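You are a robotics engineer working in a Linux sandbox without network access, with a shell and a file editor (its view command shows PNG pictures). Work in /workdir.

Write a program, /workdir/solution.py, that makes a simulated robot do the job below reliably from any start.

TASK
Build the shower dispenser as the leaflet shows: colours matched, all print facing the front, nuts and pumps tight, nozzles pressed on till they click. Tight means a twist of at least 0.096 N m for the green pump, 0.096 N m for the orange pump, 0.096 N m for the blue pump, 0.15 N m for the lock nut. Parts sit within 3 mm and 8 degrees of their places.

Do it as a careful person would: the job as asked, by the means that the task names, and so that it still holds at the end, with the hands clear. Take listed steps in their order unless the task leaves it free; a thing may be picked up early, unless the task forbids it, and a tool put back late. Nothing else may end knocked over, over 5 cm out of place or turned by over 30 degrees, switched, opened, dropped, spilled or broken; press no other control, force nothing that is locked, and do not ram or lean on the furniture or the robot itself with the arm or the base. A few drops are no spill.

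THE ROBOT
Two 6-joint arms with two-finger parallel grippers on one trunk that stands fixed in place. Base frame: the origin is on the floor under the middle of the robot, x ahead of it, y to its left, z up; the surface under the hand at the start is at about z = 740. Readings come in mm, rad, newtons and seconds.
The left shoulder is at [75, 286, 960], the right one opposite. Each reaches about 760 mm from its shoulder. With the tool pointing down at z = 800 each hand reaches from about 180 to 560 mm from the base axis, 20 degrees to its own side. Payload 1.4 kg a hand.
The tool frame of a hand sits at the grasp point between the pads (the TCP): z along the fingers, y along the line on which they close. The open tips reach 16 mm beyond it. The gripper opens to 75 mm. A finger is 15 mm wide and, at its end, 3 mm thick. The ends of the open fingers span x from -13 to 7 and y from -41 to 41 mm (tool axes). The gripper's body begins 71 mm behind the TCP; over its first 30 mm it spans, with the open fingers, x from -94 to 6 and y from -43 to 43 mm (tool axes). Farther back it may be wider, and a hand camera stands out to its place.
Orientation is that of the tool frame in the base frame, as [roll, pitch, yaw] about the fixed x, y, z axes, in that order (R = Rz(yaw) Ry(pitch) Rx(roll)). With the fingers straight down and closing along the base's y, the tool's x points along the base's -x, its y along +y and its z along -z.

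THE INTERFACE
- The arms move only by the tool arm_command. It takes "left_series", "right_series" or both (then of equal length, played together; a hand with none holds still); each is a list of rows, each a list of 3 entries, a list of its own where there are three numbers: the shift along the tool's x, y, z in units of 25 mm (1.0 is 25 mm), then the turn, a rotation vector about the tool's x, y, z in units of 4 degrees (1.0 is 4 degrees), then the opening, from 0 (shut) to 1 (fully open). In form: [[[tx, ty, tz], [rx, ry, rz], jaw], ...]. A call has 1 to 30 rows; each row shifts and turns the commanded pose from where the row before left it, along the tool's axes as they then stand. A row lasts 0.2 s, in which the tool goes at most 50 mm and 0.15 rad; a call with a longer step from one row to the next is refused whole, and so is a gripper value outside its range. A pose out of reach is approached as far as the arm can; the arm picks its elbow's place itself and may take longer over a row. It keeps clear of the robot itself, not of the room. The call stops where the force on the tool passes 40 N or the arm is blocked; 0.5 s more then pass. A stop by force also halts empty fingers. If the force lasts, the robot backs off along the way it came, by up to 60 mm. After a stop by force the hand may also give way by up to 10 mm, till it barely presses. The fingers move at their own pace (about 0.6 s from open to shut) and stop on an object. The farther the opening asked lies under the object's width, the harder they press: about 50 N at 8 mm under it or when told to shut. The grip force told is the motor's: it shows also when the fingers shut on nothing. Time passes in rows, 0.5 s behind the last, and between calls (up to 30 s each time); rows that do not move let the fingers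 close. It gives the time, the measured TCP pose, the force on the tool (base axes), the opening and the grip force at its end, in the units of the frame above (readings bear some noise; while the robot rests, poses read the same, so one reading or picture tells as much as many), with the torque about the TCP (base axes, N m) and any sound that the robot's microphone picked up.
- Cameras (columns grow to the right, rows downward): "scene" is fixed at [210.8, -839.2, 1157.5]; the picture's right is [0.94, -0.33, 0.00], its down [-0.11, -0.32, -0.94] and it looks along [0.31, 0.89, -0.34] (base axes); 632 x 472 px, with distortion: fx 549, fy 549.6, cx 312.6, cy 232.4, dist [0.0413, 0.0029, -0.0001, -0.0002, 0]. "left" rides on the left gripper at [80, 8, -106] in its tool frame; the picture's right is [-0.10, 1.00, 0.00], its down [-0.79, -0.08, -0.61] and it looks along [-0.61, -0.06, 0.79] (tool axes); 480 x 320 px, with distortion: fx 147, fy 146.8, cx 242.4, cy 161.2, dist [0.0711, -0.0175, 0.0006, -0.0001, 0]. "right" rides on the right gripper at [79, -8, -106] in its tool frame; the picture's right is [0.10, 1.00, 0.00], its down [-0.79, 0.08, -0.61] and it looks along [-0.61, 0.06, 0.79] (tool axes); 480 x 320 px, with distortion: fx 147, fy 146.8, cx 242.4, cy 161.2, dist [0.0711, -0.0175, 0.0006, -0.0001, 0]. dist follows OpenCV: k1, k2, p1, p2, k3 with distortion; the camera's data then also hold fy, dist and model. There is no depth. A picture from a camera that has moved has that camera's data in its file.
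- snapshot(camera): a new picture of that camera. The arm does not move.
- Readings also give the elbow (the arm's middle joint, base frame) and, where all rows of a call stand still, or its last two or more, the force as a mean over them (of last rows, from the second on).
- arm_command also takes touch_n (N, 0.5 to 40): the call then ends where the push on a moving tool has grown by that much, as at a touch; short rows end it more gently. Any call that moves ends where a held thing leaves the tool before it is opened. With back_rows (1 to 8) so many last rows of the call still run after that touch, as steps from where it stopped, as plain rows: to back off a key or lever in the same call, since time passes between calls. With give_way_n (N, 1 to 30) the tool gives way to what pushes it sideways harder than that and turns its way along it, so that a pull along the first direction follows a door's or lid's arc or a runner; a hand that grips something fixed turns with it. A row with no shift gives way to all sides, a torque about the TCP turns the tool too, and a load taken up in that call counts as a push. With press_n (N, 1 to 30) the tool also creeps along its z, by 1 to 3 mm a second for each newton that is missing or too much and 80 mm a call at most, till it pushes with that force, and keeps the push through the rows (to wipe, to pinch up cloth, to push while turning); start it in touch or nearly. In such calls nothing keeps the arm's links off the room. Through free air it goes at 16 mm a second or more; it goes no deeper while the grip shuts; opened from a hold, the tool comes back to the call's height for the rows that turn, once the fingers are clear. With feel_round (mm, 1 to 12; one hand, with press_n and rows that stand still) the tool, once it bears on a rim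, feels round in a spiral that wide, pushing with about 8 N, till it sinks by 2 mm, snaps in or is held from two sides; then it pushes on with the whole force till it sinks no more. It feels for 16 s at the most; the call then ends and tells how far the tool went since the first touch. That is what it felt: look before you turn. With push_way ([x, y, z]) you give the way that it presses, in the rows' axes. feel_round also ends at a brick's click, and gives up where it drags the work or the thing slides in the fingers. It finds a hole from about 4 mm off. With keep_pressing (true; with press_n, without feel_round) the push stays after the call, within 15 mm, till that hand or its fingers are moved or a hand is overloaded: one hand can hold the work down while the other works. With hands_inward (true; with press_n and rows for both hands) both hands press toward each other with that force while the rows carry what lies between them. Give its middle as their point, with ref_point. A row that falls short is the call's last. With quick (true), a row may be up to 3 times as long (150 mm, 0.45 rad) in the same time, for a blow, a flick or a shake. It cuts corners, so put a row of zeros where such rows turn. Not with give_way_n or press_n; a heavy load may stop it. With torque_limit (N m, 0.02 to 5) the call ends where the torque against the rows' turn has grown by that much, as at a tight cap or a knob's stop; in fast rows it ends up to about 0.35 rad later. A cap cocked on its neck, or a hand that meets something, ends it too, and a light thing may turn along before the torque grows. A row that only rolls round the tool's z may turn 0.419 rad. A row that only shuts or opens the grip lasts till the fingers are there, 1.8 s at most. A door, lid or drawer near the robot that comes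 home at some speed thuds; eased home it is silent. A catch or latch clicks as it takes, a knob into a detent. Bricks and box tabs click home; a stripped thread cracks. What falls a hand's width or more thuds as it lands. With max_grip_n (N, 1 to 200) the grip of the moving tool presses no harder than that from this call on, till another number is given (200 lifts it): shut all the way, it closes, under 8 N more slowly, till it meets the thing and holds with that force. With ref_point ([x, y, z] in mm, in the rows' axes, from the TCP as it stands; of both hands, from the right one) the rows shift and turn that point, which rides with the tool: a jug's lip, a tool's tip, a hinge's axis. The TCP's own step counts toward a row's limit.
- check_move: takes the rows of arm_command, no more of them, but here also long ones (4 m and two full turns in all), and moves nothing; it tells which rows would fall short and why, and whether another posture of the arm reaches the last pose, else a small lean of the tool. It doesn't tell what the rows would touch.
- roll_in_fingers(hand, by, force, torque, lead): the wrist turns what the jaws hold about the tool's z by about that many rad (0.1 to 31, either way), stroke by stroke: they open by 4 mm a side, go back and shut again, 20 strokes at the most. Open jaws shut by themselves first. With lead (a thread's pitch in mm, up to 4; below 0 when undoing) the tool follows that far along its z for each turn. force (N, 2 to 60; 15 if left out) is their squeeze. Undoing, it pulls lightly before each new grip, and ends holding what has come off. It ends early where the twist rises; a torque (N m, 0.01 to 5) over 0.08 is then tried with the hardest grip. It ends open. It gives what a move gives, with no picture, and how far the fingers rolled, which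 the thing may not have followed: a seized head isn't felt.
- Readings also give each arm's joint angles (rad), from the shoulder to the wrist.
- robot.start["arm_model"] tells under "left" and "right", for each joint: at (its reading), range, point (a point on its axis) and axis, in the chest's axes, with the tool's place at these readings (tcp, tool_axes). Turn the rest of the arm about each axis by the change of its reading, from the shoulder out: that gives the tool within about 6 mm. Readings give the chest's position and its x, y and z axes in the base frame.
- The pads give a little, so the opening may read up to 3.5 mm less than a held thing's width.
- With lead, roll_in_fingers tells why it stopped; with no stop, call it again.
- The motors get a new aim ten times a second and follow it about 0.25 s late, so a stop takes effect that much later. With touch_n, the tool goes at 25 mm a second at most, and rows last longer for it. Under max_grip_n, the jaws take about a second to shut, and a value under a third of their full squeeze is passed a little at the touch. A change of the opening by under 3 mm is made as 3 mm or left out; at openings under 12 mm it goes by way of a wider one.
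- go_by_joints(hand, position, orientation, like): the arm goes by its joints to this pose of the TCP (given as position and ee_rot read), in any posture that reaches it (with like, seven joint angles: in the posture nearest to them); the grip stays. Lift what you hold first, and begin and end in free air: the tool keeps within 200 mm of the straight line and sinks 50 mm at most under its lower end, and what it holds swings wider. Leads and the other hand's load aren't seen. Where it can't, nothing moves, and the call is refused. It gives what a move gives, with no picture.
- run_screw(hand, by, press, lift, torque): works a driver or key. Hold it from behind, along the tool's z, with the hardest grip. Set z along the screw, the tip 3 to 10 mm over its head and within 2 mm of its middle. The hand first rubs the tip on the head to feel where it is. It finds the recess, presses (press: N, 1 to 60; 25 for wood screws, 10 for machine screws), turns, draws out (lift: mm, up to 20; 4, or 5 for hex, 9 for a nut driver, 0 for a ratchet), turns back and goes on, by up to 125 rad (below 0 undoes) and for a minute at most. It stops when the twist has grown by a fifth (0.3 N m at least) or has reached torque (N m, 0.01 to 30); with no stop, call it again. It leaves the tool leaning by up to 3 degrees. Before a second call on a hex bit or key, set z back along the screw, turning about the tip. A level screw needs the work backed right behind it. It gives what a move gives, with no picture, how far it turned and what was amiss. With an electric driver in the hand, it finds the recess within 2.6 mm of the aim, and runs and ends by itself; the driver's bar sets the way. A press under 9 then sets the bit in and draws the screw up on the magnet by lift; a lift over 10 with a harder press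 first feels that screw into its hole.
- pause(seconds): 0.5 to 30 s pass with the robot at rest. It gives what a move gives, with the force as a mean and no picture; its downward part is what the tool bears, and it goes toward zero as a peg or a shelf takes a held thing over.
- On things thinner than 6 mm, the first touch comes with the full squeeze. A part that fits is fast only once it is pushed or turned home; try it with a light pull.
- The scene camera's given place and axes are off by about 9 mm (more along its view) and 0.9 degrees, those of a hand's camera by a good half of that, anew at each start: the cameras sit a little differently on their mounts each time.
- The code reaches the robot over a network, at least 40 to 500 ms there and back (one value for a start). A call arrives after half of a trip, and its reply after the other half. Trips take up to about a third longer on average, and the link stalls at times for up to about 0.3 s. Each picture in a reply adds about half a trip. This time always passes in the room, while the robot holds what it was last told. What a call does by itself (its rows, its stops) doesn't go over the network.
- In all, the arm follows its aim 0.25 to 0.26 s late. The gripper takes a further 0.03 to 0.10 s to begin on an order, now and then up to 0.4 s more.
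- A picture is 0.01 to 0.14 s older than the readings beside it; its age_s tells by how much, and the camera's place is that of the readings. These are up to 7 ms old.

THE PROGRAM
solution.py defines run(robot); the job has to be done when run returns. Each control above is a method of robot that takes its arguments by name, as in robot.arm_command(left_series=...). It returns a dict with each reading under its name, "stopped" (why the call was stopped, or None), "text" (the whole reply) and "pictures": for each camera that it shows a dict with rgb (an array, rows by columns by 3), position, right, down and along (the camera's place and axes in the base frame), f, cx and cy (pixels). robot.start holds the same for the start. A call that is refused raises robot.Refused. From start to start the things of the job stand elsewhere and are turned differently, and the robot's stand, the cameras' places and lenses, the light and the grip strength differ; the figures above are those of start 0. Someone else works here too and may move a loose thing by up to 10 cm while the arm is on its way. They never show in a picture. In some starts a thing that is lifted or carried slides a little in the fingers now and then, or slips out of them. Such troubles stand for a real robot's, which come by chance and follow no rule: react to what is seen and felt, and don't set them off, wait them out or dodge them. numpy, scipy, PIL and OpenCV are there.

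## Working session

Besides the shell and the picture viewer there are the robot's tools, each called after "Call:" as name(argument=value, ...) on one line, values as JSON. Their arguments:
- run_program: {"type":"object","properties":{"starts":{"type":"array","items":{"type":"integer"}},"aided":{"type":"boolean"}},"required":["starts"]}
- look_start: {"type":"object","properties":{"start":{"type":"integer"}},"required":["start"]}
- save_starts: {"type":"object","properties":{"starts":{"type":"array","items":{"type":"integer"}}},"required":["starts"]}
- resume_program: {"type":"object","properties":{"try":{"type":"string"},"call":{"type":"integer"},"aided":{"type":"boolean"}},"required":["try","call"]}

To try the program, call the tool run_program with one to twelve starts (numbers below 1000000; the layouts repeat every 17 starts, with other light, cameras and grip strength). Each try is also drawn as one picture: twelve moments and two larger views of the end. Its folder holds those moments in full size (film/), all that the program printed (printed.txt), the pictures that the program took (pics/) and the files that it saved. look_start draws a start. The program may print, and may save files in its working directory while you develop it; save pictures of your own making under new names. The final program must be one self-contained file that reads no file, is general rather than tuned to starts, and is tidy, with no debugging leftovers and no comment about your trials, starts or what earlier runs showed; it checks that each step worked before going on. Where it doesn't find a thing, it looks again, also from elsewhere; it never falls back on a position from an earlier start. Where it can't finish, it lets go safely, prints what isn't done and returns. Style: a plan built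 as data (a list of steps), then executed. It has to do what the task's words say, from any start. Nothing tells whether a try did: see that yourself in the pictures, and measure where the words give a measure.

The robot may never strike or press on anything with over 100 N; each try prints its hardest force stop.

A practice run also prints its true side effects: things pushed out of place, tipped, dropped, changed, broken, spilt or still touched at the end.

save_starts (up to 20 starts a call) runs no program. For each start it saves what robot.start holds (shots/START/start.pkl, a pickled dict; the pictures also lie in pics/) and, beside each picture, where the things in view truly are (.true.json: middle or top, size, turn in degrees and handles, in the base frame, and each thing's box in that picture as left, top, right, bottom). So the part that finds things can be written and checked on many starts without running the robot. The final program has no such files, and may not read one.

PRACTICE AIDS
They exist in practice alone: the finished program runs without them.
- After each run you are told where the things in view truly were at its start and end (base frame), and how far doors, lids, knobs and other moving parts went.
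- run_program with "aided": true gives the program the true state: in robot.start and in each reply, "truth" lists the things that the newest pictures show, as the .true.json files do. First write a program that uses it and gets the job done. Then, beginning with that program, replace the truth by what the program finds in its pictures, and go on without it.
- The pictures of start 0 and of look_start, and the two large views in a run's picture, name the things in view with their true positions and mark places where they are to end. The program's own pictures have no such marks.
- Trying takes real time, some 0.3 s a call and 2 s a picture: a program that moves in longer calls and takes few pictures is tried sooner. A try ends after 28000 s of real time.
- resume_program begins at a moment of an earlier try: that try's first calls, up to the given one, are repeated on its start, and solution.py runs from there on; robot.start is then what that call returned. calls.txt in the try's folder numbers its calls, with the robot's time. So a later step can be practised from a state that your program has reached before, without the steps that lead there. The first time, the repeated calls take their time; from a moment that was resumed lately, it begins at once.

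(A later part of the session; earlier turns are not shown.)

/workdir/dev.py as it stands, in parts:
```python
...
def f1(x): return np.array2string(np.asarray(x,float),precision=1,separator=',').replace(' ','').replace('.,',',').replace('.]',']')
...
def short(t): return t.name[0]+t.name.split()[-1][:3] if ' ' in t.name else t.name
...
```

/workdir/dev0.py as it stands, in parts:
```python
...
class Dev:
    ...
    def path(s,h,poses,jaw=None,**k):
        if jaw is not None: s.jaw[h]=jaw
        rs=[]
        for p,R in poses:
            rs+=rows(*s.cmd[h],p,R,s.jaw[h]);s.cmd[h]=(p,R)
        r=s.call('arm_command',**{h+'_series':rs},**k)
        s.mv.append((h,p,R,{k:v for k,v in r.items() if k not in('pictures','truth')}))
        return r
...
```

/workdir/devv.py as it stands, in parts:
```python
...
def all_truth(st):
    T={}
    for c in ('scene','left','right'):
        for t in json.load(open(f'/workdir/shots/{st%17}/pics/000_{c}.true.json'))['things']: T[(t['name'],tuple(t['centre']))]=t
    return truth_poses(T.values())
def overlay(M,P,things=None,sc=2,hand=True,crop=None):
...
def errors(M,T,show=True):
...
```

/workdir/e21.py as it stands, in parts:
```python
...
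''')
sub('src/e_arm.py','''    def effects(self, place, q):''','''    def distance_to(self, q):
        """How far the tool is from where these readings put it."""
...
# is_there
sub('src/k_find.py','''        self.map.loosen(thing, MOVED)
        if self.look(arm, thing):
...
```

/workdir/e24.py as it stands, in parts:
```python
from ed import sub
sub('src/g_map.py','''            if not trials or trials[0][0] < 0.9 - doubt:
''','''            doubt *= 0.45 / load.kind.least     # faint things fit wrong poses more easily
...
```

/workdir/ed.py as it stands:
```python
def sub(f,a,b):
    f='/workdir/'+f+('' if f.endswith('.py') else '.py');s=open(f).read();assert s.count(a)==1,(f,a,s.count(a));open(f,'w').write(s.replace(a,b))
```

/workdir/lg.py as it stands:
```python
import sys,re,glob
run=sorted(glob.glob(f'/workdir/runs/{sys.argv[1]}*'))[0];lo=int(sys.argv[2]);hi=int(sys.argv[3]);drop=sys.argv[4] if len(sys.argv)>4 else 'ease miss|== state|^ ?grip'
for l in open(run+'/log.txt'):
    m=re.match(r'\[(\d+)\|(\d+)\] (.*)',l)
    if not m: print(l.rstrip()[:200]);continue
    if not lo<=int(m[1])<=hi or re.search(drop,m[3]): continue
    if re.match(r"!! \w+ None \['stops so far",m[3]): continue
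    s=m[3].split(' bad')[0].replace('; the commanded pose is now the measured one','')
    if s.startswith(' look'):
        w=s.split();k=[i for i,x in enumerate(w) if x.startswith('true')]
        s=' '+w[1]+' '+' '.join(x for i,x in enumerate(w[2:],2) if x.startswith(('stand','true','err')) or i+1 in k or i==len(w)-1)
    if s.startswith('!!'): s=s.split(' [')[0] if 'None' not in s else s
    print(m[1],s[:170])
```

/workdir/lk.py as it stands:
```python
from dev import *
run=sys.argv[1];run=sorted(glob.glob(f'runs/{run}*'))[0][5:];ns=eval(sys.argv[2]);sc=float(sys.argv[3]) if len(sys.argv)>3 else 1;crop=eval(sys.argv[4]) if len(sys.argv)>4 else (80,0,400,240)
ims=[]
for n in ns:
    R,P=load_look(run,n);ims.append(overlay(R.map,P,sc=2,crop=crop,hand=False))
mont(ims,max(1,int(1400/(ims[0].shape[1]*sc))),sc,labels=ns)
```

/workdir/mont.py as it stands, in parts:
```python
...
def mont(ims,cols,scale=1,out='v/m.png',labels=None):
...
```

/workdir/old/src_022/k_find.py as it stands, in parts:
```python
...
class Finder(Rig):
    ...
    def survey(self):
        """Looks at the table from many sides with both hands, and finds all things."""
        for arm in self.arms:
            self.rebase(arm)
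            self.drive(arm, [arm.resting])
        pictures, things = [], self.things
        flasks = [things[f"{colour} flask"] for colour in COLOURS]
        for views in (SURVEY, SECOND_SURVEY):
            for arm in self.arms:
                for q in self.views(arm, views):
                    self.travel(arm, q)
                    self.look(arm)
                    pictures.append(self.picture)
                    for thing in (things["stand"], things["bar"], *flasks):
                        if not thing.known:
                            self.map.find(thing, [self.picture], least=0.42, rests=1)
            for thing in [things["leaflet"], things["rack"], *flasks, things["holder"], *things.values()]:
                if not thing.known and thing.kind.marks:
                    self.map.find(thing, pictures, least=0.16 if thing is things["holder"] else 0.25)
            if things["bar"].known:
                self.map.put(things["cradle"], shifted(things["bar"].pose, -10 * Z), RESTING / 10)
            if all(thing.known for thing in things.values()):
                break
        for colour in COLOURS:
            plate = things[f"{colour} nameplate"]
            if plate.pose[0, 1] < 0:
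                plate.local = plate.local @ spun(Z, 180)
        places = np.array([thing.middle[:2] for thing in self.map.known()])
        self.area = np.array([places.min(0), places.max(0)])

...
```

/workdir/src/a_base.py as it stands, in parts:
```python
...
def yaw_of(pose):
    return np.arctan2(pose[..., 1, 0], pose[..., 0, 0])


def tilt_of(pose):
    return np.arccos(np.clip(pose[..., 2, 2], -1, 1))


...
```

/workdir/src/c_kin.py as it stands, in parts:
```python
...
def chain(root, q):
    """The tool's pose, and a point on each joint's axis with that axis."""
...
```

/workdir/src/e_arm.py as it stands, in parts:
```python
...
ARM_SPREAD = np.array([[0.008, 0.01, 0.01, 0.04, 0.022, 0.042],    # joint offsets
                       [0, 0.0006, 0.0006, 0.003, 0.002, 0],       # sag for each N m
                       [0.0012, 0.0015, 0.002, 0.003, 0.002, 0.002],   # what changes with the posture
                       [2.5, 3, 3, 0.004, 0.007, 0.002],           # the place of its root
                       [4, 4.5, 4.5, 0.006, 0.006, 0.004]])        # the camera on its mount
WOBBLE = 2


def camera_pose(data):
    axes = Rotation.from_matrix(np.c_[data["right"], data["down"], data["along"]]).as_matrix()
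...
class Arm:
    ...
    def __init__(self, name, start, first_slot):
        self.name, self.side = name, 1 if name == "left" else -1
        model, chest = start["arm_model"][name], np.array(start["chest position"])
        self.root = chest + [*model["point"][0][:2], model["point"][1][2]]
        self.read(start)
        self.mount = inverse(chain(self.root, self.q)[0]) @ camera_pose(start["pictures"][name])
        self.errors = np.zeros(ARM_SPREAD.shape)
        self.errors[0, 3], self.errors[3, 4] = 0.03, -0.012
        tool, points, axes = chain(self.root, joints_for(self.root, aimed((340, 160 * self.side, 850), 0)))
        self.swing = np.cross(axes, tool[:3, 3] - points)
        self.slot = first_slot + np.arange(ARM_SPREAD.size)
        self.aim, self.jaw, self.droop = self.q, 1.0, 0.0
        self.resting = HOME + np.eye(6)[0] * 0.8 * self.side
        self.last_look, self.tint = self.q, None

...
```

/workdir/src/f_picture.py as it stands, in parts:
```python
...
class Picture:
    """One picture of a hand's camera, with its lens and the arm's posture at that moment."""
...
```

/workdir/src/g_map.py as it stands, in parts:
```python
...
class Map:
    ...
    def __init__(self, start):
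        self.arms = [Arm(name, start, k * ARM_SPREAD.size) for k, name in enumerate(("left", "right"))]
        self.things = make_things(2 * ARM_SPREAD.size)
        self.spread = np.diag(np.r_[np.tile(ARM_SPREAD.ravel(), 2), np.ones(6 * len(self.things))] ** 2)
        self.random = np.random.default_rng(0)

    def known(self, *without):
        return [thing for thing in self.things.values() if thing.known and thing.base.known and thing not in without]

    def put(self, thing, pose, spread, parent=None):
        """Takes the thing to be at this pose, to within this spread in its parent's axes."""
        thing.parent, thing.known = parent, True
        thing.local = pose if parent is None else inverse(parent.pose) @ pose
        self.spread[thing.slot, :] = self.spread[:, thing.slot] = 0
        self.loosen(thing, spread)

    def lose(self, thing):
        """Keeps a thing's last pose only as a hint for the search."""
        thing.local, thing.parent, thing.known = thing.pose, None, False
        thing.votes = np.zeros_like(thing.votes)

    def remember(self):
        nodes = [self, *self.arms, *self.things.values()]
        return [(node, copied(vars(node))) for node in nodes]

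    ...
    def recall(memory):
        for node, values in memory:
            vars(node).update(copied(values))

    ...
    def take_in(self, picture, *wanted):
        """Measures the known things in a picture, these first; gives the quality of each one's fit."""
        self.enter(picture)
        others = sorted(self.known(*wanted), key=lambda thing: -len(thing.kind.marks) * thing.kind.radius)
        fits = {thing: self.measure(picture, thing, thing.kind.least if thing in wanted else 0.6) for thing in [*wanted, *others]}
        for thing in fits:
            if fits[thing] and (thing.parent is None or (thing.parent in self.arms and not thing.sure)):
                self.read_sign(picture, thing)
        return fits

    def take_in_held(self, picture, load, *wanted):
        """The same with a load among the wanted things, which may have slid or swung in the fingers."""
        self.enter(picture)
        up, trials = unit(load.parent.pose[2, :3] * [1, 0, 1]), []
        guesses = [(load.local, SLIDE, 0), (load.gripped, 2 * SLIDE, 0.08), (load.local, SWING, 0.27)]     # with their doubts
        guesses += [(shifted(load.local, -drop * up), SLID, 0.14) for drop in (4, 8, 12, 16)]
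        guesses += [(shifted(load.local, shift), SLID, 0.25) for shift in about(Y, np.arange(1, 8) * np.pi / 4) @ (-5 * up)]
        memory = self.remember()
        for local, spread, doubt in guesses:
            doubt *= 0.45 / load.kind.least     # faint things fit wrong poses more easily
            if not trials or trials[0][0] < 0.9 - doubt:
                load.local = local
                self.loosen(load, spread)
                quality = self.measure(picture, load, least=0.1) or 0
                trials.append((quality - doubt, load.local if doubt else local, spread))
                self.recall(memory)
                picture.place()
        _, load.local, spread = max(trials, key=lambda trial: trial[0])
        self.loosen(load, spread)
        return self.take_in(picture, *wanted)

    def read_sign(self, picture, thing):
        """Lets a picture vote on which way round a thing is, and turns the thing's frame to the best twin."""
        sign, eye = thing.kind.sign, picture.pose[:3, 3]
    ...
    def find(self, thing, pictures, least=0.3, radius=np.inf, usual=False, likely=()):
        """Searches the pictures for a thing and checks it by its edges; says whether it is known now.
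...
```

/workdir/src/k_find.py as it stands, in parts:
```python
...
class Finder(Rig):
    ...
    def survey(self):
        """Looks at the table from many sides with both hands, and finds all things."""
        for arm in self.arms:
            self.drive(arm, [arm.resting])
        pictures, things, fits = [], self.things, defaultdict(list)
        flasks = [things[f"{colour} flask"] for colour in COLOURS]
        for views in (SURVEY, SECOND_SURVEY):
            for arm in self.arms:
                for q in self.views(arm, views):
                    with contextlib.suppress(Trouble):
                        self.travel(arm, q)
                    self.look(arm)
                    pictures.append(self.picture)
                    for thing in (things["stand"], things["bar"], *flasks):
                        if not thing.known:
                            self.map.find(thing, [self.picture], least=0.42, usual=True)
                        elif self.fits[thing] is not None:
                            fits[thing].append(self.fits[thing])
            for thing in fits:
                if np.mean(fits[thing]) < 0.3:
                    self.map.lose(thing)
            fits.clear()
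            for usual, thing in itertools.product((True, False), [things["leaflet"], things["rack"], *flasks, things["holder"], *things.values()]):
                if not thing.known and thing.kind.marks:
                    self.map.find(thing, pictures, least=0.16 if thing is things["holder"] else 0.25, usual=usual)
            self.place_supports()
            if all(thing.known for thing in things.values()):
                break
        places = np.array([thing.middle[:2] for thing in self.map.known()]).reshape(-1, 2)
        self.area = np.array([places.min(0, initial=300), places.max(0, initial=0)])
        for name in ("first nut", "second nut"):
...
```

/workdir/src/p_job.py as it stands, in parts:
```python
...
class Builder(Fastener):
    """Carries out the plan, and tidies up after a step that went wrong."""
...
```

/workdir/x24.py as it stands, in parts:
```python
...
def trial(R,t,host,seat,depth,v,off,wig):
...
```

```bash
cd /workdir && cat ed.py && cat > e25.py <<'EOF'
from ed import sub
sub('src/e_arm.py','''        self.errors = np.zeros(ARM_SPREAD.shape)
        self.errors[0, 3], self.errors[3, 4] = 0.03, -0.012
''','''        self.errors = USUAL_ERRORS.copy()
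''')
sub('src/e_arm.py','''WOBBLE = 2
''','''WOBBLE = 2
USUAL_ERRORS = np.zeros(ARM_SPREAD.shape)
USUAL_ERRORS[0, 3], USUAL_ERRORS[3, 4] = 0.03, -0.012
''')
sub('src/g_map.py','''        self.spread = np.diag(np.r_[np.tile(ARM_SPREAD.ravel(), 2), np.ones(6 * len(self.things))] ** 2)
        self.random = np.random.default_rng(0)
''','''        self.random = np.random.default_rng(0)
        self.forget()

    def forget(self):
        """Starts afresh: no thing is known, and the arms have their usual errors."""
        self.spread = np.diag(np.r_[np.tile(ARM_SPREAD.ravel(), 2), np.ones(6 * len(self.things))] ** 2)
        for arm in self.arms:
            arm.errors = USUAL_ERRORS.copy()
        for thing in self.things.values():
            self.lose(thing)
''')
sub('src/g_map.py','''                self.read_sign(picture, thing)
        return thing.known
''','''                self.read_sign(picture, thing)
        return thing.known

    def calibrate(self, pictures, landmarks):
        """Learns the arms' errors from large things; begins with another picture as long as the fits disagree."""
        trials = []
        for first in (2, 4, 0, 9, 11, 5):
            fits = defaultdict(list)
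            self.forget()
            for picture in pictures[first:] + pictures[:first]:
                for thing, fit in self.take_in(picture).items():
                    if fit is not None:
                        fits[thing].append(fit)
                for thing in landmarks:
                    if not thing.known:
                        self.find(thing, [picture], least=0.42, usual=True)
            for thing in fits:
                if np.mean(fits[thing]) < 0.3:
                    self.lose(thing)
            fits = np.array([0, *itertools.chain(*fits.values())])
            trials.append((fits.sum(), self.remember()))
            print("TRIAL", first, round(fits.sum(), 1), len(fits), round(np.mean(fits > 0), 2))
            if np.mean(fits > 0) > 0.85:
                break
        self.recall(max(trials, key=lambda trial: trial[0])[1])
''')
sub('src/k_find.py','''        pictures, things, fits = [], self.things, defaultdict(list)
''','''        pictures, things = [], self.things
''')
sub('src/k_find.py','''                    for thing in (things["stand"], things["bar"], *flasks):
                        if not thing.known:
                            self.map.find(thing, [self.picture], least=0.42, usual=True)
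                        elif self.fits[thing] is not None:
                            fits[thing].append(self.fits[thing])
            for thing in fits:
                if np.mean(fits[thing]) < 0.3:
                    self.map.lose(thing)
            fits.clear()
''','''            self.map.calibrate(pictures, [things["stand"], things["bar"], *flasks])
''')
EOF
PYTHONPATH=. python3 e25.py && cat > t4.py <<'EOF'
# all calibration trials of logged surveys
from dev import *
def pics(run):
    st=int(run.split('start')[1]);ns=sorted(int(os.path.basename(f)[:-4]) for f in glob.glob(f'runs/{run}/lk/*.pkl'))[:14]
    R=Builder(type('Rb',(),dict(start=pickle.load(open(f'shots/{st%17}/start.pkl','rb')))));P=[]
    for n in ns:
        S,side,raw,f,c,d=pickle.load(open(f'runs/{run}/lk/{n}.pkl','rb'));A=S['arms'][side<0];a=R.arms[side<0]
        for k in('q','opening','mount','root','swing'): setattr(a,k,A[k])
        C=chain(a.root,a.q)[0]@a.mount
        P.append(Picture(dict(rgb=raw,f=f[0],fy=f[1],cx=c[0],cy=c[1],dist=d,position=C[:3,3],right=C[:3,0],down=C[:3,1],along=C[:3,2]),a))
    return R,P,all_truth(st)
if __name__=='__main__':
  for run in sys.argv[1:]:
    R,P,T=pics(os.path.basename(run));t0=time.time();th=R.things;print(run)
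    R.map.calibrate(P,[th['stand'],th['bar'],*[th[f'{c} flask'] for c in COLOURS]])
    o=errors(R.map,T,False);print(f' {time.time()-t0:.0f}s',' '.join(f"{n[0]}{n.split()[-1][:3]}:{v[0]:.1f}/{v[1]:.0f}" for n,v in o.items()),flush=True)
EOF
(python3 t4.py runs/031_* > v/a.txt 2>&1 &) ; python3 t4.py runs/029_* > v/b.txt 2>&1; sleep 20; cat v/a.txt v/b.txt | tr '\n' ' ' | sed 's/runs/\n/g; s/TRIAL/|/g'
```

```text
def sub(f,a,b):
    f='/workdir/'+f+('' if f.endswith('.py') else '.py');s=open(f).read();assert s.count(a)==1,(f,a,s.count(a));open(f,'w').write(s.replace(a,b))

/031_start1054 | 2 32.7 42 0.93  5s ssta:0.9/0 gfla:1.0/-0 ofla:0.2/-2 bfla:0.4/-0 bbar:0.5/0 
/031_start1055 | 2 30.8 40 0.92  6s ssta:1.3/0 gfla:1.3/0 ofla:1.0/0 bfla:1.1/1 bbar:0.5/0 
/031_start1057 | 2 34.6 45 0.91  4s ssta:0.3/-0 gfla:0.4/0 ofla:0.6/1 bfla:0.2/0 bbar:0.6/0 
/031_start1059 | 2 26.5 40 0.82 | 4 21.9 40 0.7 | 0 20.7 38 0.68 | 9 19.6 33 0.73 | 11 12.7 25 0.64 | 5 21.6 40 0.65  39s ssta:1.7/-0 gfla:1.5/0 ofla:1.5/-0 bfla:3.0/0 bbar:0.9/0 
/031_start1060 | 2 34.8 46 0.87  4s ssta:0.6/-0 gfla:0.4/-0 ofla:0.7/-1 bfla:0.3/0 bbar:0.7/-0 
/031_start1061 | 2 32.3 44 0.86  5s ssta:0.9/0 gfla:0.2/-0 ofla:1.3/9 bfla:1.7/-1 bbar:0.6/-0 
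/031_start1062 | 2 33.6 43 0.91  4s ssta:0.6/0 gfla:1.2/-1 ofla:1.6/1 bfla:1.0/1 bbar:1.1/0 
/031_start1066 | 2 29.1 45 0.78 | 4 34.2 46 0.91  9s ssta:0.6/-0 gfla:0.7/1 ofla:0.3/-1 bfla:0.3/-0 bbar:0.1/0 
/031_start1067 | 2 31.8 41 0.95  5s ssta:0.2/-0 gfla:0.6/-0 ofla:1.1/0 bfla:0.6/0 bbar:0.4/0 
/031_start1068 | 2 27.5 36 0.92  6s ssta:1.0/-0 gfla:0.6/1 ofla:1.3/-1 bfla:1.7/0 bbar:0.9/0 
/029_start1037 | 2 33.5 43 0.91  5s ssta:1.3/0 gfla:1.3/-0 ofla:0.6/-1 bfla:0.5/-0 bbar:0.8/0 
/029_start1039 | 2 38.0 46 0.96  4s ssta:1.2/0 gfla:0.7/-1 ofla:0.6/1 bfla:0.7/1 bbar:0.4/0 
/029_start1041 | 2 31.0 40 0.95  5s ssta:0.6/0 gfla:1.4/-2 ofla:0.9/0 bfla:0.8/2 bbar:0.9/-0 
/029_start1043 | 2 34.5 48 0.88  4s ssta:0.8/-0 gfla:0.7/0 ofla:0.7/-1 bfla:0.3/1 bbar:0.9/-0 
/029_start1044 | 2 29.9 42 0.86  6s ssta:0.7/0 gfla:0.1/5 ofla:0.3/1 bfla:1.0/-0 bbar:0.3/0 
/029_start1045 | 2 35.9 43 0.95  4s ssta:0.8/0 gfla:1.2/-1 ofla:1.6/-0 bfla:0.9/1 bbar:1.4/0 
/029_start1046 | 2 32.2 38 0.95  4s ssta:0.8/-0 gfla:0.8/-0 ofla:1.6/-1 bfla:0.9/1 bbar:1.0/0 
/029_start1047 | 2 29.9 47 0.72 | 4 38.1 46 0.96  9s ssta:0.6/-0 gfla:0.1/0 ofla:0.6/-0 bfla:0.4/1 bbar:0.3/0 
/029_start1048 | 2 33.6 44 0.91  6s ssta:1.3/-0 gfla:0.5/0 ofla:1.5/0 bfla:0.5/0 bbar:0.7/-0 
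/029_start1050 | 2 28.7 39 0.92  5s ssta:0.3/-0 gfla:0.6/-0 ofla:0.9/0 bfla:0.4/-0 bbar:0.4/0 
/029_start1052 | 2 27.9 36 0.92  7s ssta:0.5/0 ofla:0.3/1 bfla:0.1/-0 bbar:0.5/0 
/029_start1053 | 2 35.9 42 0.95  6s ssta:0.6/0 gfla:0.9/0 ofla:0.8/0 bfla:0.4/0 bbar:0.6/0 
```

```bash
cd /workdir && cat v/a.txt | tail -8; cat > t5.py <<'EOF'
from t4 import *
R,P,T=pics(sys.argv[1]);th=R.things
R.map.calibrate(P,[th['stand'],th['bar'],*[th[f'{c} flask'] for c in COLOURS]]);ims=[]
print(*[f1(a.errors[0]/DEG)+f1(a.errors[4,3:]/DEG)+f1(a.errors[4,:3]) for a in R.arms])
for p in P:
    f=R.map.take_in(p);print(*[f'{short(t)}:{v:.2f}' for t,v in f.items() if v is not None]);ims.append(overlay(R.map,p,sc=1,hand=False))
mont([ims[k] for k in (0,2,3,4,5,6,7,10,11)],3,1)
EOF
python3 t5.py 031_start1059
```

```text
TRIAL 4 34.2 46 0.91
 9s ssta:0.6/-0 gfla:0.7/1 ofla:0.3/-1 bfla:0.3/-0 bbar:0.1/0
runs/031_start1067
TRIAL 2 31.8 41 0.95
 5s ssta:0.2/-0 gfla:0.6/-0 ofla:1.1/0 bfla:0.6/0 bbar:0.4/0
runs/031_start1068
TRIAL 2 27.5 36 0.92
 6s ssta:1.0/-0 gfla:0.6/1 ofla:1.3/-1 bfla:1.7/0 bbar:0.9/0
TRIAL 2 26.5 40 0.82
TRIAL 4 21.9 40 0.7
TRIAL 0 20.7 38 0.68
TRIAL 9 19.6 33 0.73
TRIAL 11 12.7 25 0.64
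TRIAL 5 21.6 40 0.65
[0,1,-0.1,-3.2,0,2.5][0,-0,-0.1][-7,5.3,8.1] [0.2,-0.2,-0.3,-3.8,-1,-1.3][0,-0.1,0.1][3,-4.1,-3.7]
stand:0.00 gfla:0.71 ofla:0.91 bfla:0.75 bar:0.80
bfla:0.84
stand:0.00 ofla:0.93 bfla:0.98
stand:0.61 gfla:0.68 ofla:0.89 bar:0.71
stand:0.63 ofla:0.76 bar:0.81
stand:0.61 gfla:0.66 bfla:0.96 bar:0.82
stand:0.64 gfla:0.81 ofla:0.82 bfla:0.60 bar:0.78
stand:0.72 gfla:0.89 ofla:0.82 bar:0.84

stand:0.71 ofla:0.94
stand:0.68 gfla:0.84 bar:0.72
stand:0.67 gfla:0.82 ofla:0.62 bfla:0.93 bar:0.87
stand:0.63 gfla:0.89 bfla:0.84 bar:0.81
stand:0.00 ofla:0.70 bar:0.88
```

View /workdir/v/m.png

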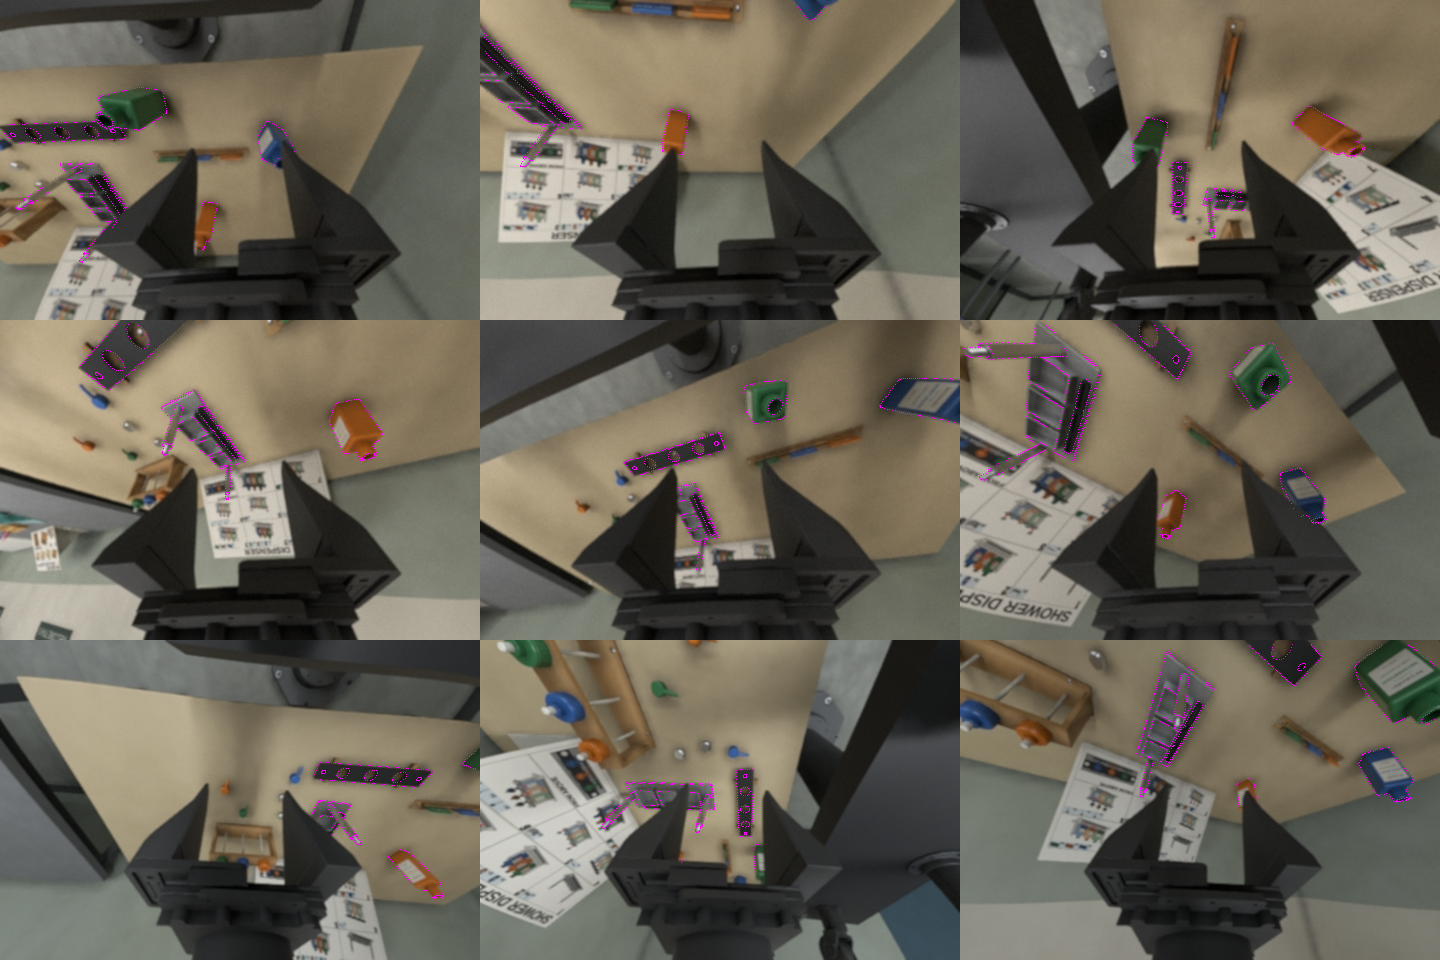

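```bash
cd /workdir && tail -8 v/a.txt; PYTHONPATH=. python3 -c "
from ed import sub
sub('src/g_map.py','''            print(\"TRIAL\", first, round(fits.sum(), 1), len(fits), round(np.mean(fits > 0), 2))
''','')"; python3 lg.py 031_start1067 33 175 'ease miss|== state' | cut -c1-170
```

```text
 6s ssta:1.0/-0 gfla:0.6/1 ofla:1.3/-1 bfla:1.7/0 bbar:0.9/0
runs/031_start1069
TRIAL 2 23.7 35 0.83
TRIAL 4 25.7 36 0.86
 13s ssta:0.2/0 ofla:0.4/0 bfla:0.0/-1 bbar:0.3/0
runs/031_start1070
TRIAL 2 37.5 43 0.98
 5s ssta:0.7/0 gfla:0.8/0 ofla:0.8/1 bfla:0.6/0 bbar:0.5/-0
33  r 
33 unknown []
33 STEP stand
33 slide [467.6,-43.6,89.9] -> [440,-42,-90]
33  hold left 38 of 45 to [440,-42] -61
36  l stand:.76
40  grip [0] -> 14.6 50.1
43 !! arm_command stopped in row 13 (left hand): the held thing left the tool
43 TROUBLE stand the stand slipped out of the fingers ['attempt', 'slide_stand', 'slide_along', 'slide_along', 'drag_along', 'follow', 'send', 'call']
43 STEP stand
43  rebase 36 1
46  grip [9] -> 10.1 0.1
47 search stand [451.6,-57.4,840.7]
49  l 
51  l 
53  l 
55  l 
57  l 
59  l 
59  found [435.9,-16.7,805.2] tilt 0 yaw 0 [0] 
59 slide [436.1,-16.8,5.5] -> [440,-42,-90]
59  hold right 25 of 25 to [440,-42] -90
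62  r stand:.81
64  grip [0] -> 14.6 49.6
66 !! arm_command stopped in row 24 (right hand): the held thing left the tool
66 TROUBLE stand the stand slipped out of the fingers ['attempt', 'slide_stand', 'slide_along', 'slide_along', 'drag_along', 'follow', 'send', 'call']
66 STEP stand
66  rebase 3 45
69  grip [9] -> 10.1 0.2
70 search stand [456.8,-30.2,823.5]
72  r 
74  r 
76  r 
78  r 
80  r 
82  r 
82  found [467.7,-29.8,805.2] tilt 3 yaw 0 [0] 
82 STEP green flask
82 take green flask left [401.4,151.7,740.2] head -18 pitch 25 w 22.9
85  l gfla:.69 true[-186.2,-52,65]y37t0 err[0.6,4.2,2.9]
87  grip [0] -> 22.9 49.7
89  l gfla:.68 true[-186.2,-52,108]y37t0 err[-0.4,6.2,2.9]
91  l stand:.72 gfla:.59 true[-56.3,9.9,114]y1t4 err[0.6,5.4,-1]
91 insert green flask
93  l stand:.65 gfla:.56 true[-63.9,3.6,98]y1t2 err[0.7,3.3,0]
95  l stand:.67 gfla:.47 true[-63.7,6.6,101]y1t3 err[1,3.6,-0.4]
97  grope 25 at [-65.6,4.8,18.8] miss [-3.6,-3.2,-5.1] [-0.5,0.7,-0.1]
98  l stand:.64 gfla:.46 true[-63.9,3.6,84]y1t4 err[-0.2,2.2,-0.2]
98  feel_in True [0,0,0] -6.6
100  scrub (1.5, 3) miss [0,-0.4,3.3] [-0,-0,0]
101  l stand:.62 gfla:.46 true[-62.8,4.5,72]y1t4 err[-0.6,1.7,-0.4]
103  grip [31.9] -> 31.9 0.0
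105  l stand:.69 gfla:.00 true[-62.5,8.5,71]y0t0 err[0.5,-0.5,-0.4]
105 search green flask [469.9,32.4,810.9]
107  l 
109  l 
111  l 
113  l 
115  l 
117  l 
117  found [472.7,32.6,812.3] tilt 0 yaw 0 [1,0,0,0] true[-62.5,8.5,71]y0t0 err[0.8,2.7,1]
117 STEP orange flask
117 inspect orange flask [0,-0.2,-1.6,0]
119  l ofla:.71 true[-246.1,-219.4,65]y-139t0 err[-1.5,5.1,9.4]
122  r ofla:.92 true[-246.1,-219.4,65]y-139t0 err[-3.6,4,9.1]
122  inspected [0,-1,-1.2,-1.6]
122 take orange flask left [228.9,197.7,740.5] head -118 pitch 25 w 22.9
125  l ofla:.64 true[-246.1,-219.4,65]y-139t0 err[-1.1,3,9.1]
128 TROUBLE orange flask the fingers did not get round the orange flask ['attempt', 'set_in', 'bring', 'fetch', 'take', 'take', 'close_on']
128 STEP orange flask
129 search orange flask [228.1,194.6,805.5]
131  l 
133  l 
135  l 
137  l 
139  l 
141  l 
141  found [228.6,196.7,806.2] tilt 0 yaw -140 [0.9,0,0,-0.5] true[-246.1,-220.4,65]y-139t0 err[-2.5,4.4,10]
141 take orange flask left [228.2,196.5,741.2] head 61 pitch 25 w 22.9
143  l ofla:.89 true[-246.1,-220.4,65]y-139t0 err[-2.5,2.7,10]
145  rebase 31 3
148 TROUBLE orange flask the fingers did not get round the orange flask ['attempt', 'set_in', 'bring', 'fetch', 'take', 'take', 'close_on']
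148 STEP orange flask
149 search orange flask [226.9,196.5,806.2]
151  l 
153  l 
155  l 
157  l 
159  l 
161  l 
161  found [216.3,196.2,805] tilt 0 yaw -135 [0,-1,0,0] true[-247.4,-234.3,65]y-134t0 err[-1.5,5.8,9.2]
161 inspect orange flask [0,-1,0,0]
163  l ofla:.71 true[-247.4,-234.3,65]y-134t0 err[-0.2,3.5,9.2]
163  inspected [0.9,-1,0,0]
163 take orange flask left [214.3,194.6,740] head -129 pitch 25 w 22.9
163  rebase 37 0
167  l ofla:.63 true[-247.4,-234.3,65]y-134t0 err[-0.7,3,9.2]
169  grip [0] -> 22.9 50.0
171  l ofla:.63 true[-246.3,-233.4,110]y-134t1 err[-0.7,4.1,8.8]
173  l stand:.69 ofla:.82 true[5.5,5.5,116]y0t3 err[0.1,5.8,-1.3]
173 insert orange flask
175  l stand:.70 ofla:.78 true[0.3,4,100]y0t3 err[0.1,4.4,-0.5]
```

```bash
cd /workdir && python3 - <<'EOF'
from dev import *
for n in (36,49,59,62,72,74,78,82,85,91,98,105,117,122,173):
    tr=pickle.load(open(f'runs/031_start1067/lk/{n}.tru','rb'));S=pickle.load(open(f'runs/031_start1067/lk/{n}.pkl','rb'))[0]
    x=[t for t in tr if 'stand' in t['name']];e=S['things']['stand'][0]
    print(n,[(t['centre'],t['yaw'],t['tilt'],t['foot_top_z']) for t in x],f1(e[:3,3]),round(tilt_of(e)/DEG,1),round(yaw_of(e)/DEG),*[f1(a['errors'][0]/DEG) for a in S['arms']])
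EOF
python3 lk.py 031_start1067 "[36,62,72,78,85,91]" 0.7 "(40,0,440,260)"
```

```text
36 [([469.0, -44.0, 806.0], 90.0, 0, [740.0, 871.0])] [466.4,-43,739.7] 0.2 90 [-0.2,0.7,-0.2,3.5,-0.6,-0.5] [0.3,-0,0.4,4.9,-0.9,1.9]
49 [([439.0, -18.0, 806.0], 5.0, 0, [740.0, 871.0])] [455.9,-63.1,775.5] 6.3 -38 [-0.1,0.8,-0.1,3.4,-0.7,-0.5] [0.3,0,0.4,4.9,-0.9,1.9]
59 [([439.0, -18.0, 806.0], 5.0, 0, [740.0, 871.0])] [435.4,-16.8,740.2] 0.2 5 [-0.1,0.6,-0.7,4.1,-0.8,-0.6] [0.3,0,0.4,4.9,-0.9,1.9]
62 [([439.0, -18.0, 806.0], 5.0, 0, [740.0, 871.0])] [436.5,-17.6,739.6] 0.2 5 [-0.1,0.5,-0.7,4.1,-0.8,-0.6] [0.3,0.1,0.7,4.5,-0.9,1.9]
72 [([472.0, -31.0, 806.0], -85.0, 0, [740.0, 871.0])] [461.8,-27.1,758.2] 5.2 -93 [-0.1,0.6,-0.8,4.1,-0.8,-0.6] [0.3,0.1,0.6,4.6,-0.9,1.9]
74 [([472.0, -31.0, 806.0], -85.0, 0, [740.0, 871.0])] [461.8,-27.1,758.2] 5.2 -93 [-0.1,0.6,-0.8,4.2,-0.8,-0.6] [0.3,0.1,0.6,4.6,-0.9,1.9]
78 [([472.0, -31.0, 806.0], -85.0, 0, [740.0, 871.0])] [470.3,-29.3,739.9] 0.1 -85 [-0.1,0.6,-0.8,4.2,-0.7,-0.5] [0.3,0.1,0.3,5,-0.9,2]
82 [([472.0, -31.0, 806.0], -85.0, 0, [740.0, 871.0])] [470.2,-29.5,739.9] 0.1 -85 [-0.1,0.6,-0.8,4.2,-0.8,-0.5] [0.3,0.1,0.1,5.2,-0.8,2]
85 [([472.0, -31.0, 806.0], -85.0, 0, [740.0, 871.0])] [470.3,-29.2,739.5] 2.6 -84 [-0.1,0.5,-0.8,4.2,-0.8,-0.6] [0.3,0.2,0.1,5.1,-0.8,2]
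91 [([472.0, -31.0, 806.0], -85.0, 0, [740.0, 871.0])] [470.7,-28.9,739.6] 2.5 -85 [-0.1,0.5,-0.7,4.2,-0.8,-0.7] [0.3,0.2,0.1,5.1,-0.8,2]
98 [([472.0, -31.0, 806.0], -85.0, 0, [740.0, 871.0])] [470.7,-29.6,739.8] 2.5 -85 [-0.1,0.5,-0.7,4.2,-0.8,-0.7] [0.3,0.2,0.1,5.1,-0.8,2]
105 [([472.0, -31.0, 806.0], -85.0, 0, [740.0, 871.0])] [470.8,-29.6,739.9] 2.4 -85 [-0.1,0.5,-0.8,4.2,-0.8,-0.7] [0.3,0.2,0,5.1,-0.8,2]
117 [([472.0, -31.0, 806.0], -85.0, 0, [740.0, 871.0])] [470.5,-29.5,739.8] 2.4 -84 [-0.1,0.4,-0.7,4.1,-0.9,-0.7] [0.4,0.2,0,5.1,-0.8,2]
122 [([472.0, -31.0, 806.0], -85.0, 0, [740.0, 871.0])] [470.6,-29.4,739.8] 2.3 -84 [-0.1,0.3,-0.6,4.1,-0.9,-0.7] [0.3,0.1,0.1,5.2,-0.8,2]
173 [([472.0, -31.0, 806.0], -85.0, 0, [740.0, 871.0])] [470.7,-28.8,739.6] 2.1 -84 [-0.2,0.2,-0.4,4.2,-0.9,-0.8] [0.2,0.1,0,5.2,-0.7,2]
```

View /workdir/v/m.png

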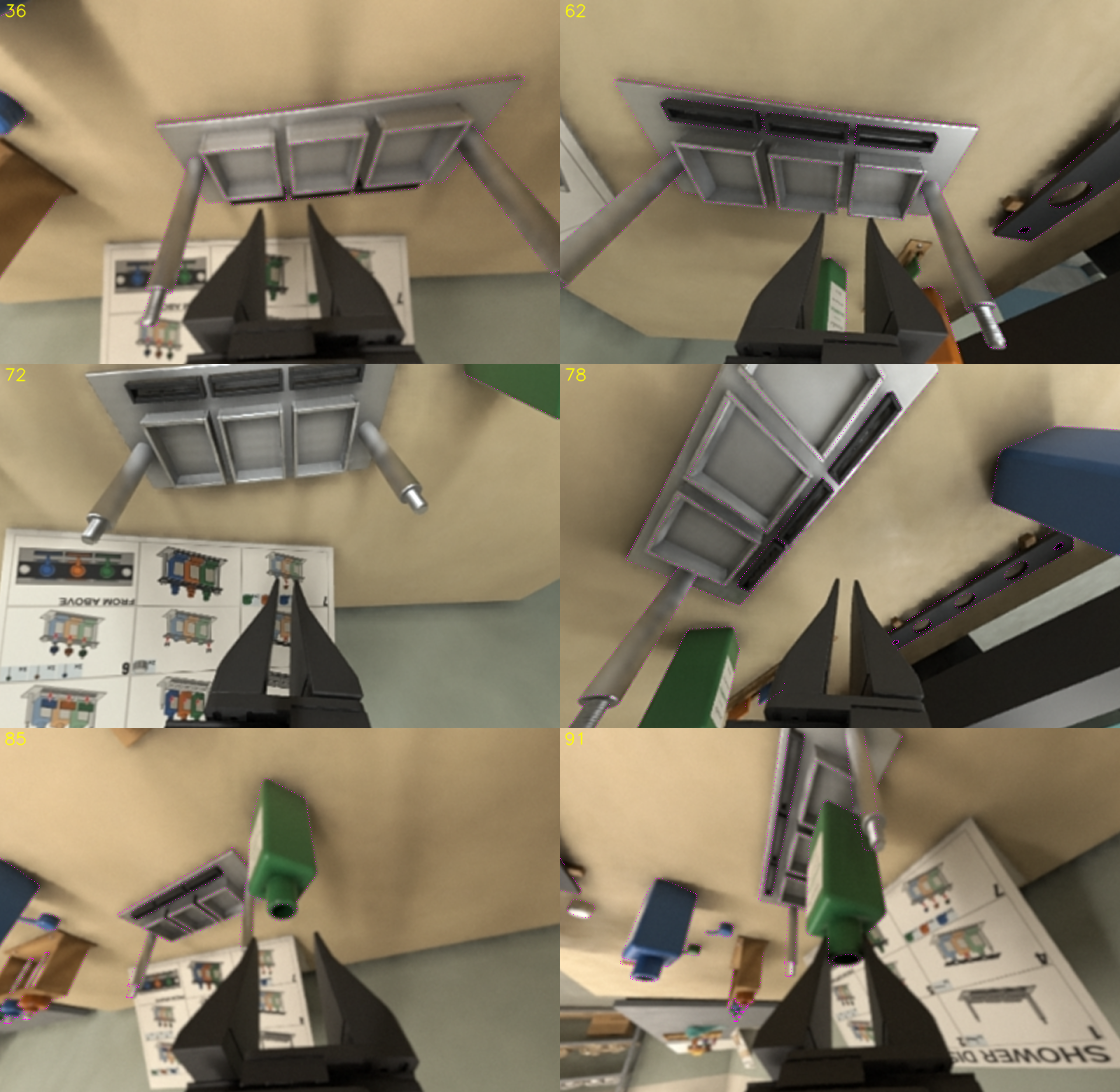

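```bash
cd /workdir && python3 lg.py 031_start1067 122 129 'xxx'; python3 lg.py 031_start1067 141 149 'xxx'; python3 lg.py 031_start1067 163 169 'xxx'; sed -n '126,129p;144,148p' runs/031_start1067/calls.txt | cut -c1-200; grep -n "TROUBLE\|STEP" runs/031_start1067/log.txt | cut -c1-120 | tail -32
```

```text
122  r ofla:.92 true[-246.1,-219.4,65]y-139t0 err[-3.6,4,9.1]
122  inspected [0,-1,-1.2,-1.6]
122 take orange flask left [228.9,197.7,740.5] head -118 pitch 25 w 22.9
125  l ofla:.64 true[-246.1,-219.4,65]y-139t0 err[-1.1,3,9.1]
127  ease miss [20.8,-12.3,16.2] [-2.6,-2,-2.8] lag [-10.3,-38.5,95.2,-33.6,25.5,66]
128  ease miss [18.1,-10.4,11.5] [-2,-1.1,-3] lag [-11,-52.1,86.6,-31.9,22.8,70.1]
128 TROUBLE orange flask the fingers did not get round the orange flask ['attempt', 'set_in', 'bring', 'fetch', 'take', 'take', 'close_on']
128 == state 128 trouble
128 STEP orange flask
129 search orange flask [228.1,194.6,805.5]
129 == state 129 search
141  l 
141  found [228.6,196.7,806.2] tilt 0 yaw -140 [0.9,0,0,-0.5] true[-246.1,-220.4,65]y-139t0 err[-2.5,4.4,10]
141 take orange flask left [228.2,196.5,741.2] head 61 pitch 25 w 22.9
143  l ofla:.89 true[-246.1,-220.4,65]y-139t0 err[-2.5,2.7,10]
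145  ease miss [21.7,-12.7,18.7] [-3.1,-1.7,-2.3] lag [30.8,-37.3,112.1,-49.5,49.6,20.3]
145  rebase 31 3
148  ease miss [8.5,-10,17.5] [-4.5,-1.1,2] lag [-8.4,26.8,25.8,-25.3,81.1,-11.3]
148 TROUBLE orange flask the fingers did not get round the orange flask ['attempt', 'set_in', 'bring', 'fetch', 'take', 'take', 'close_on']
148 == state 148 trouble
148 STEP orange flask
149 search orange flask [226.9,196.5,806.2]
149 == state 149 search
163  l ofla:.71 true[-247.4,-234.3,65]y-134t0 err[-0.2,3.5,9.2]
163  inspected [0.9,-1,0,0]
163 take orange flask left [214.3,194.6,740] head -129 pitch 25 w 22.9
163  rebase 37 0
167  l ofla:.63 true[-247.4,-234.3,65]y-134t0 err[-0.7,3,9.2]
168  ease miss [-0.4,0.6,-0.7] [-0,-0.2,-0.1] lag [-0.9,4.4,-6.1,4.2,-1.3,2.2]
169  grip [0] -> 22.9 50.0
126 331.5 s arm_command
127 334.7 s arm_command
128 337.3 s arm_command
129 338.8 s arm_command
144 381.9 s arm_command
145 385.1 s arm_command
146 386.0 s go_by_joints
147 387.0 s go_by_joints
148 389.8 s arm_command
50:[66|182] STEP stand
63:[82|214] STEP green flask
94:[117|301] STEP orange flask
103:[128|337] TROUBLE orange flask the fingers did not get round the orange flask ['attempt', 'set_in', 'bring', 'fetch'
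105:[128|337] STEP orange flask
120:[148|390] TROUBLE orange flask the fingers did not get round the orange flask ['attempt', 'set_in', 'bring', 'fetch'
122:[148|390] STEP orange flask
152:[182|459] STEP blue flask
176:[207|512] STEP green nameplate
212:[249|600] STEP orange nameplate
244:[285|672] STEP blue nameplate
274:[320|743] STEP bar
306:[357|810] STEP first nut
339:[394|933] TROUBLE first nut the arm was stopped: stopped in row 20 (left hand): the held thing left the tool; the co
341:[394|933] STEP first nut
353:[409|961] STEP second nut
388:[448|1079] STEP green pump
444:[504|1213] STEP orange pump
490:[550|1300] TROUBLE orange pump the orange pump is not on its thread ['attempt', 'screw_on', 'screw_down']
492:[550|1300] STEP orange pump
511:[576|1363] TROUBLE orange pump the orange pump is not on its thread ['attempt', 'screw_on', 'screw_down']
513:[576|1363] STEP orange pump
526:[591|1401] TROUBLE orange pump the stand is not where it was ['attempt', 'screw_on', 'screw_down', 'check_work']
528:[591|1401] STEP blue pump
591:[661|1688] STEP orange pump
594:[663|1691] TROUBLE orange pump the right arm cannot reach that far ['attempt', 'screw_on', 'screw_down', 'come_down'
596:[663|1691] STEP orange pump
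606:[677|1713] TROUBLE orange pump the orange pump is not on its thread ['attempt', 'screw_on', 'screw_down']
608:[677|1713] STEP orange pump
621:[692|1754] TROUBLE orange pump the stand is not where it was ['attempt', 'screw_on', 'screw_down', 'check_work']
623:[692|1754] STEP orange pump
662:[762|2185] TROUBLE orange pump the stand is not where it was ['attempt', 'screw_on', 'screw_down', 'check_work']
```

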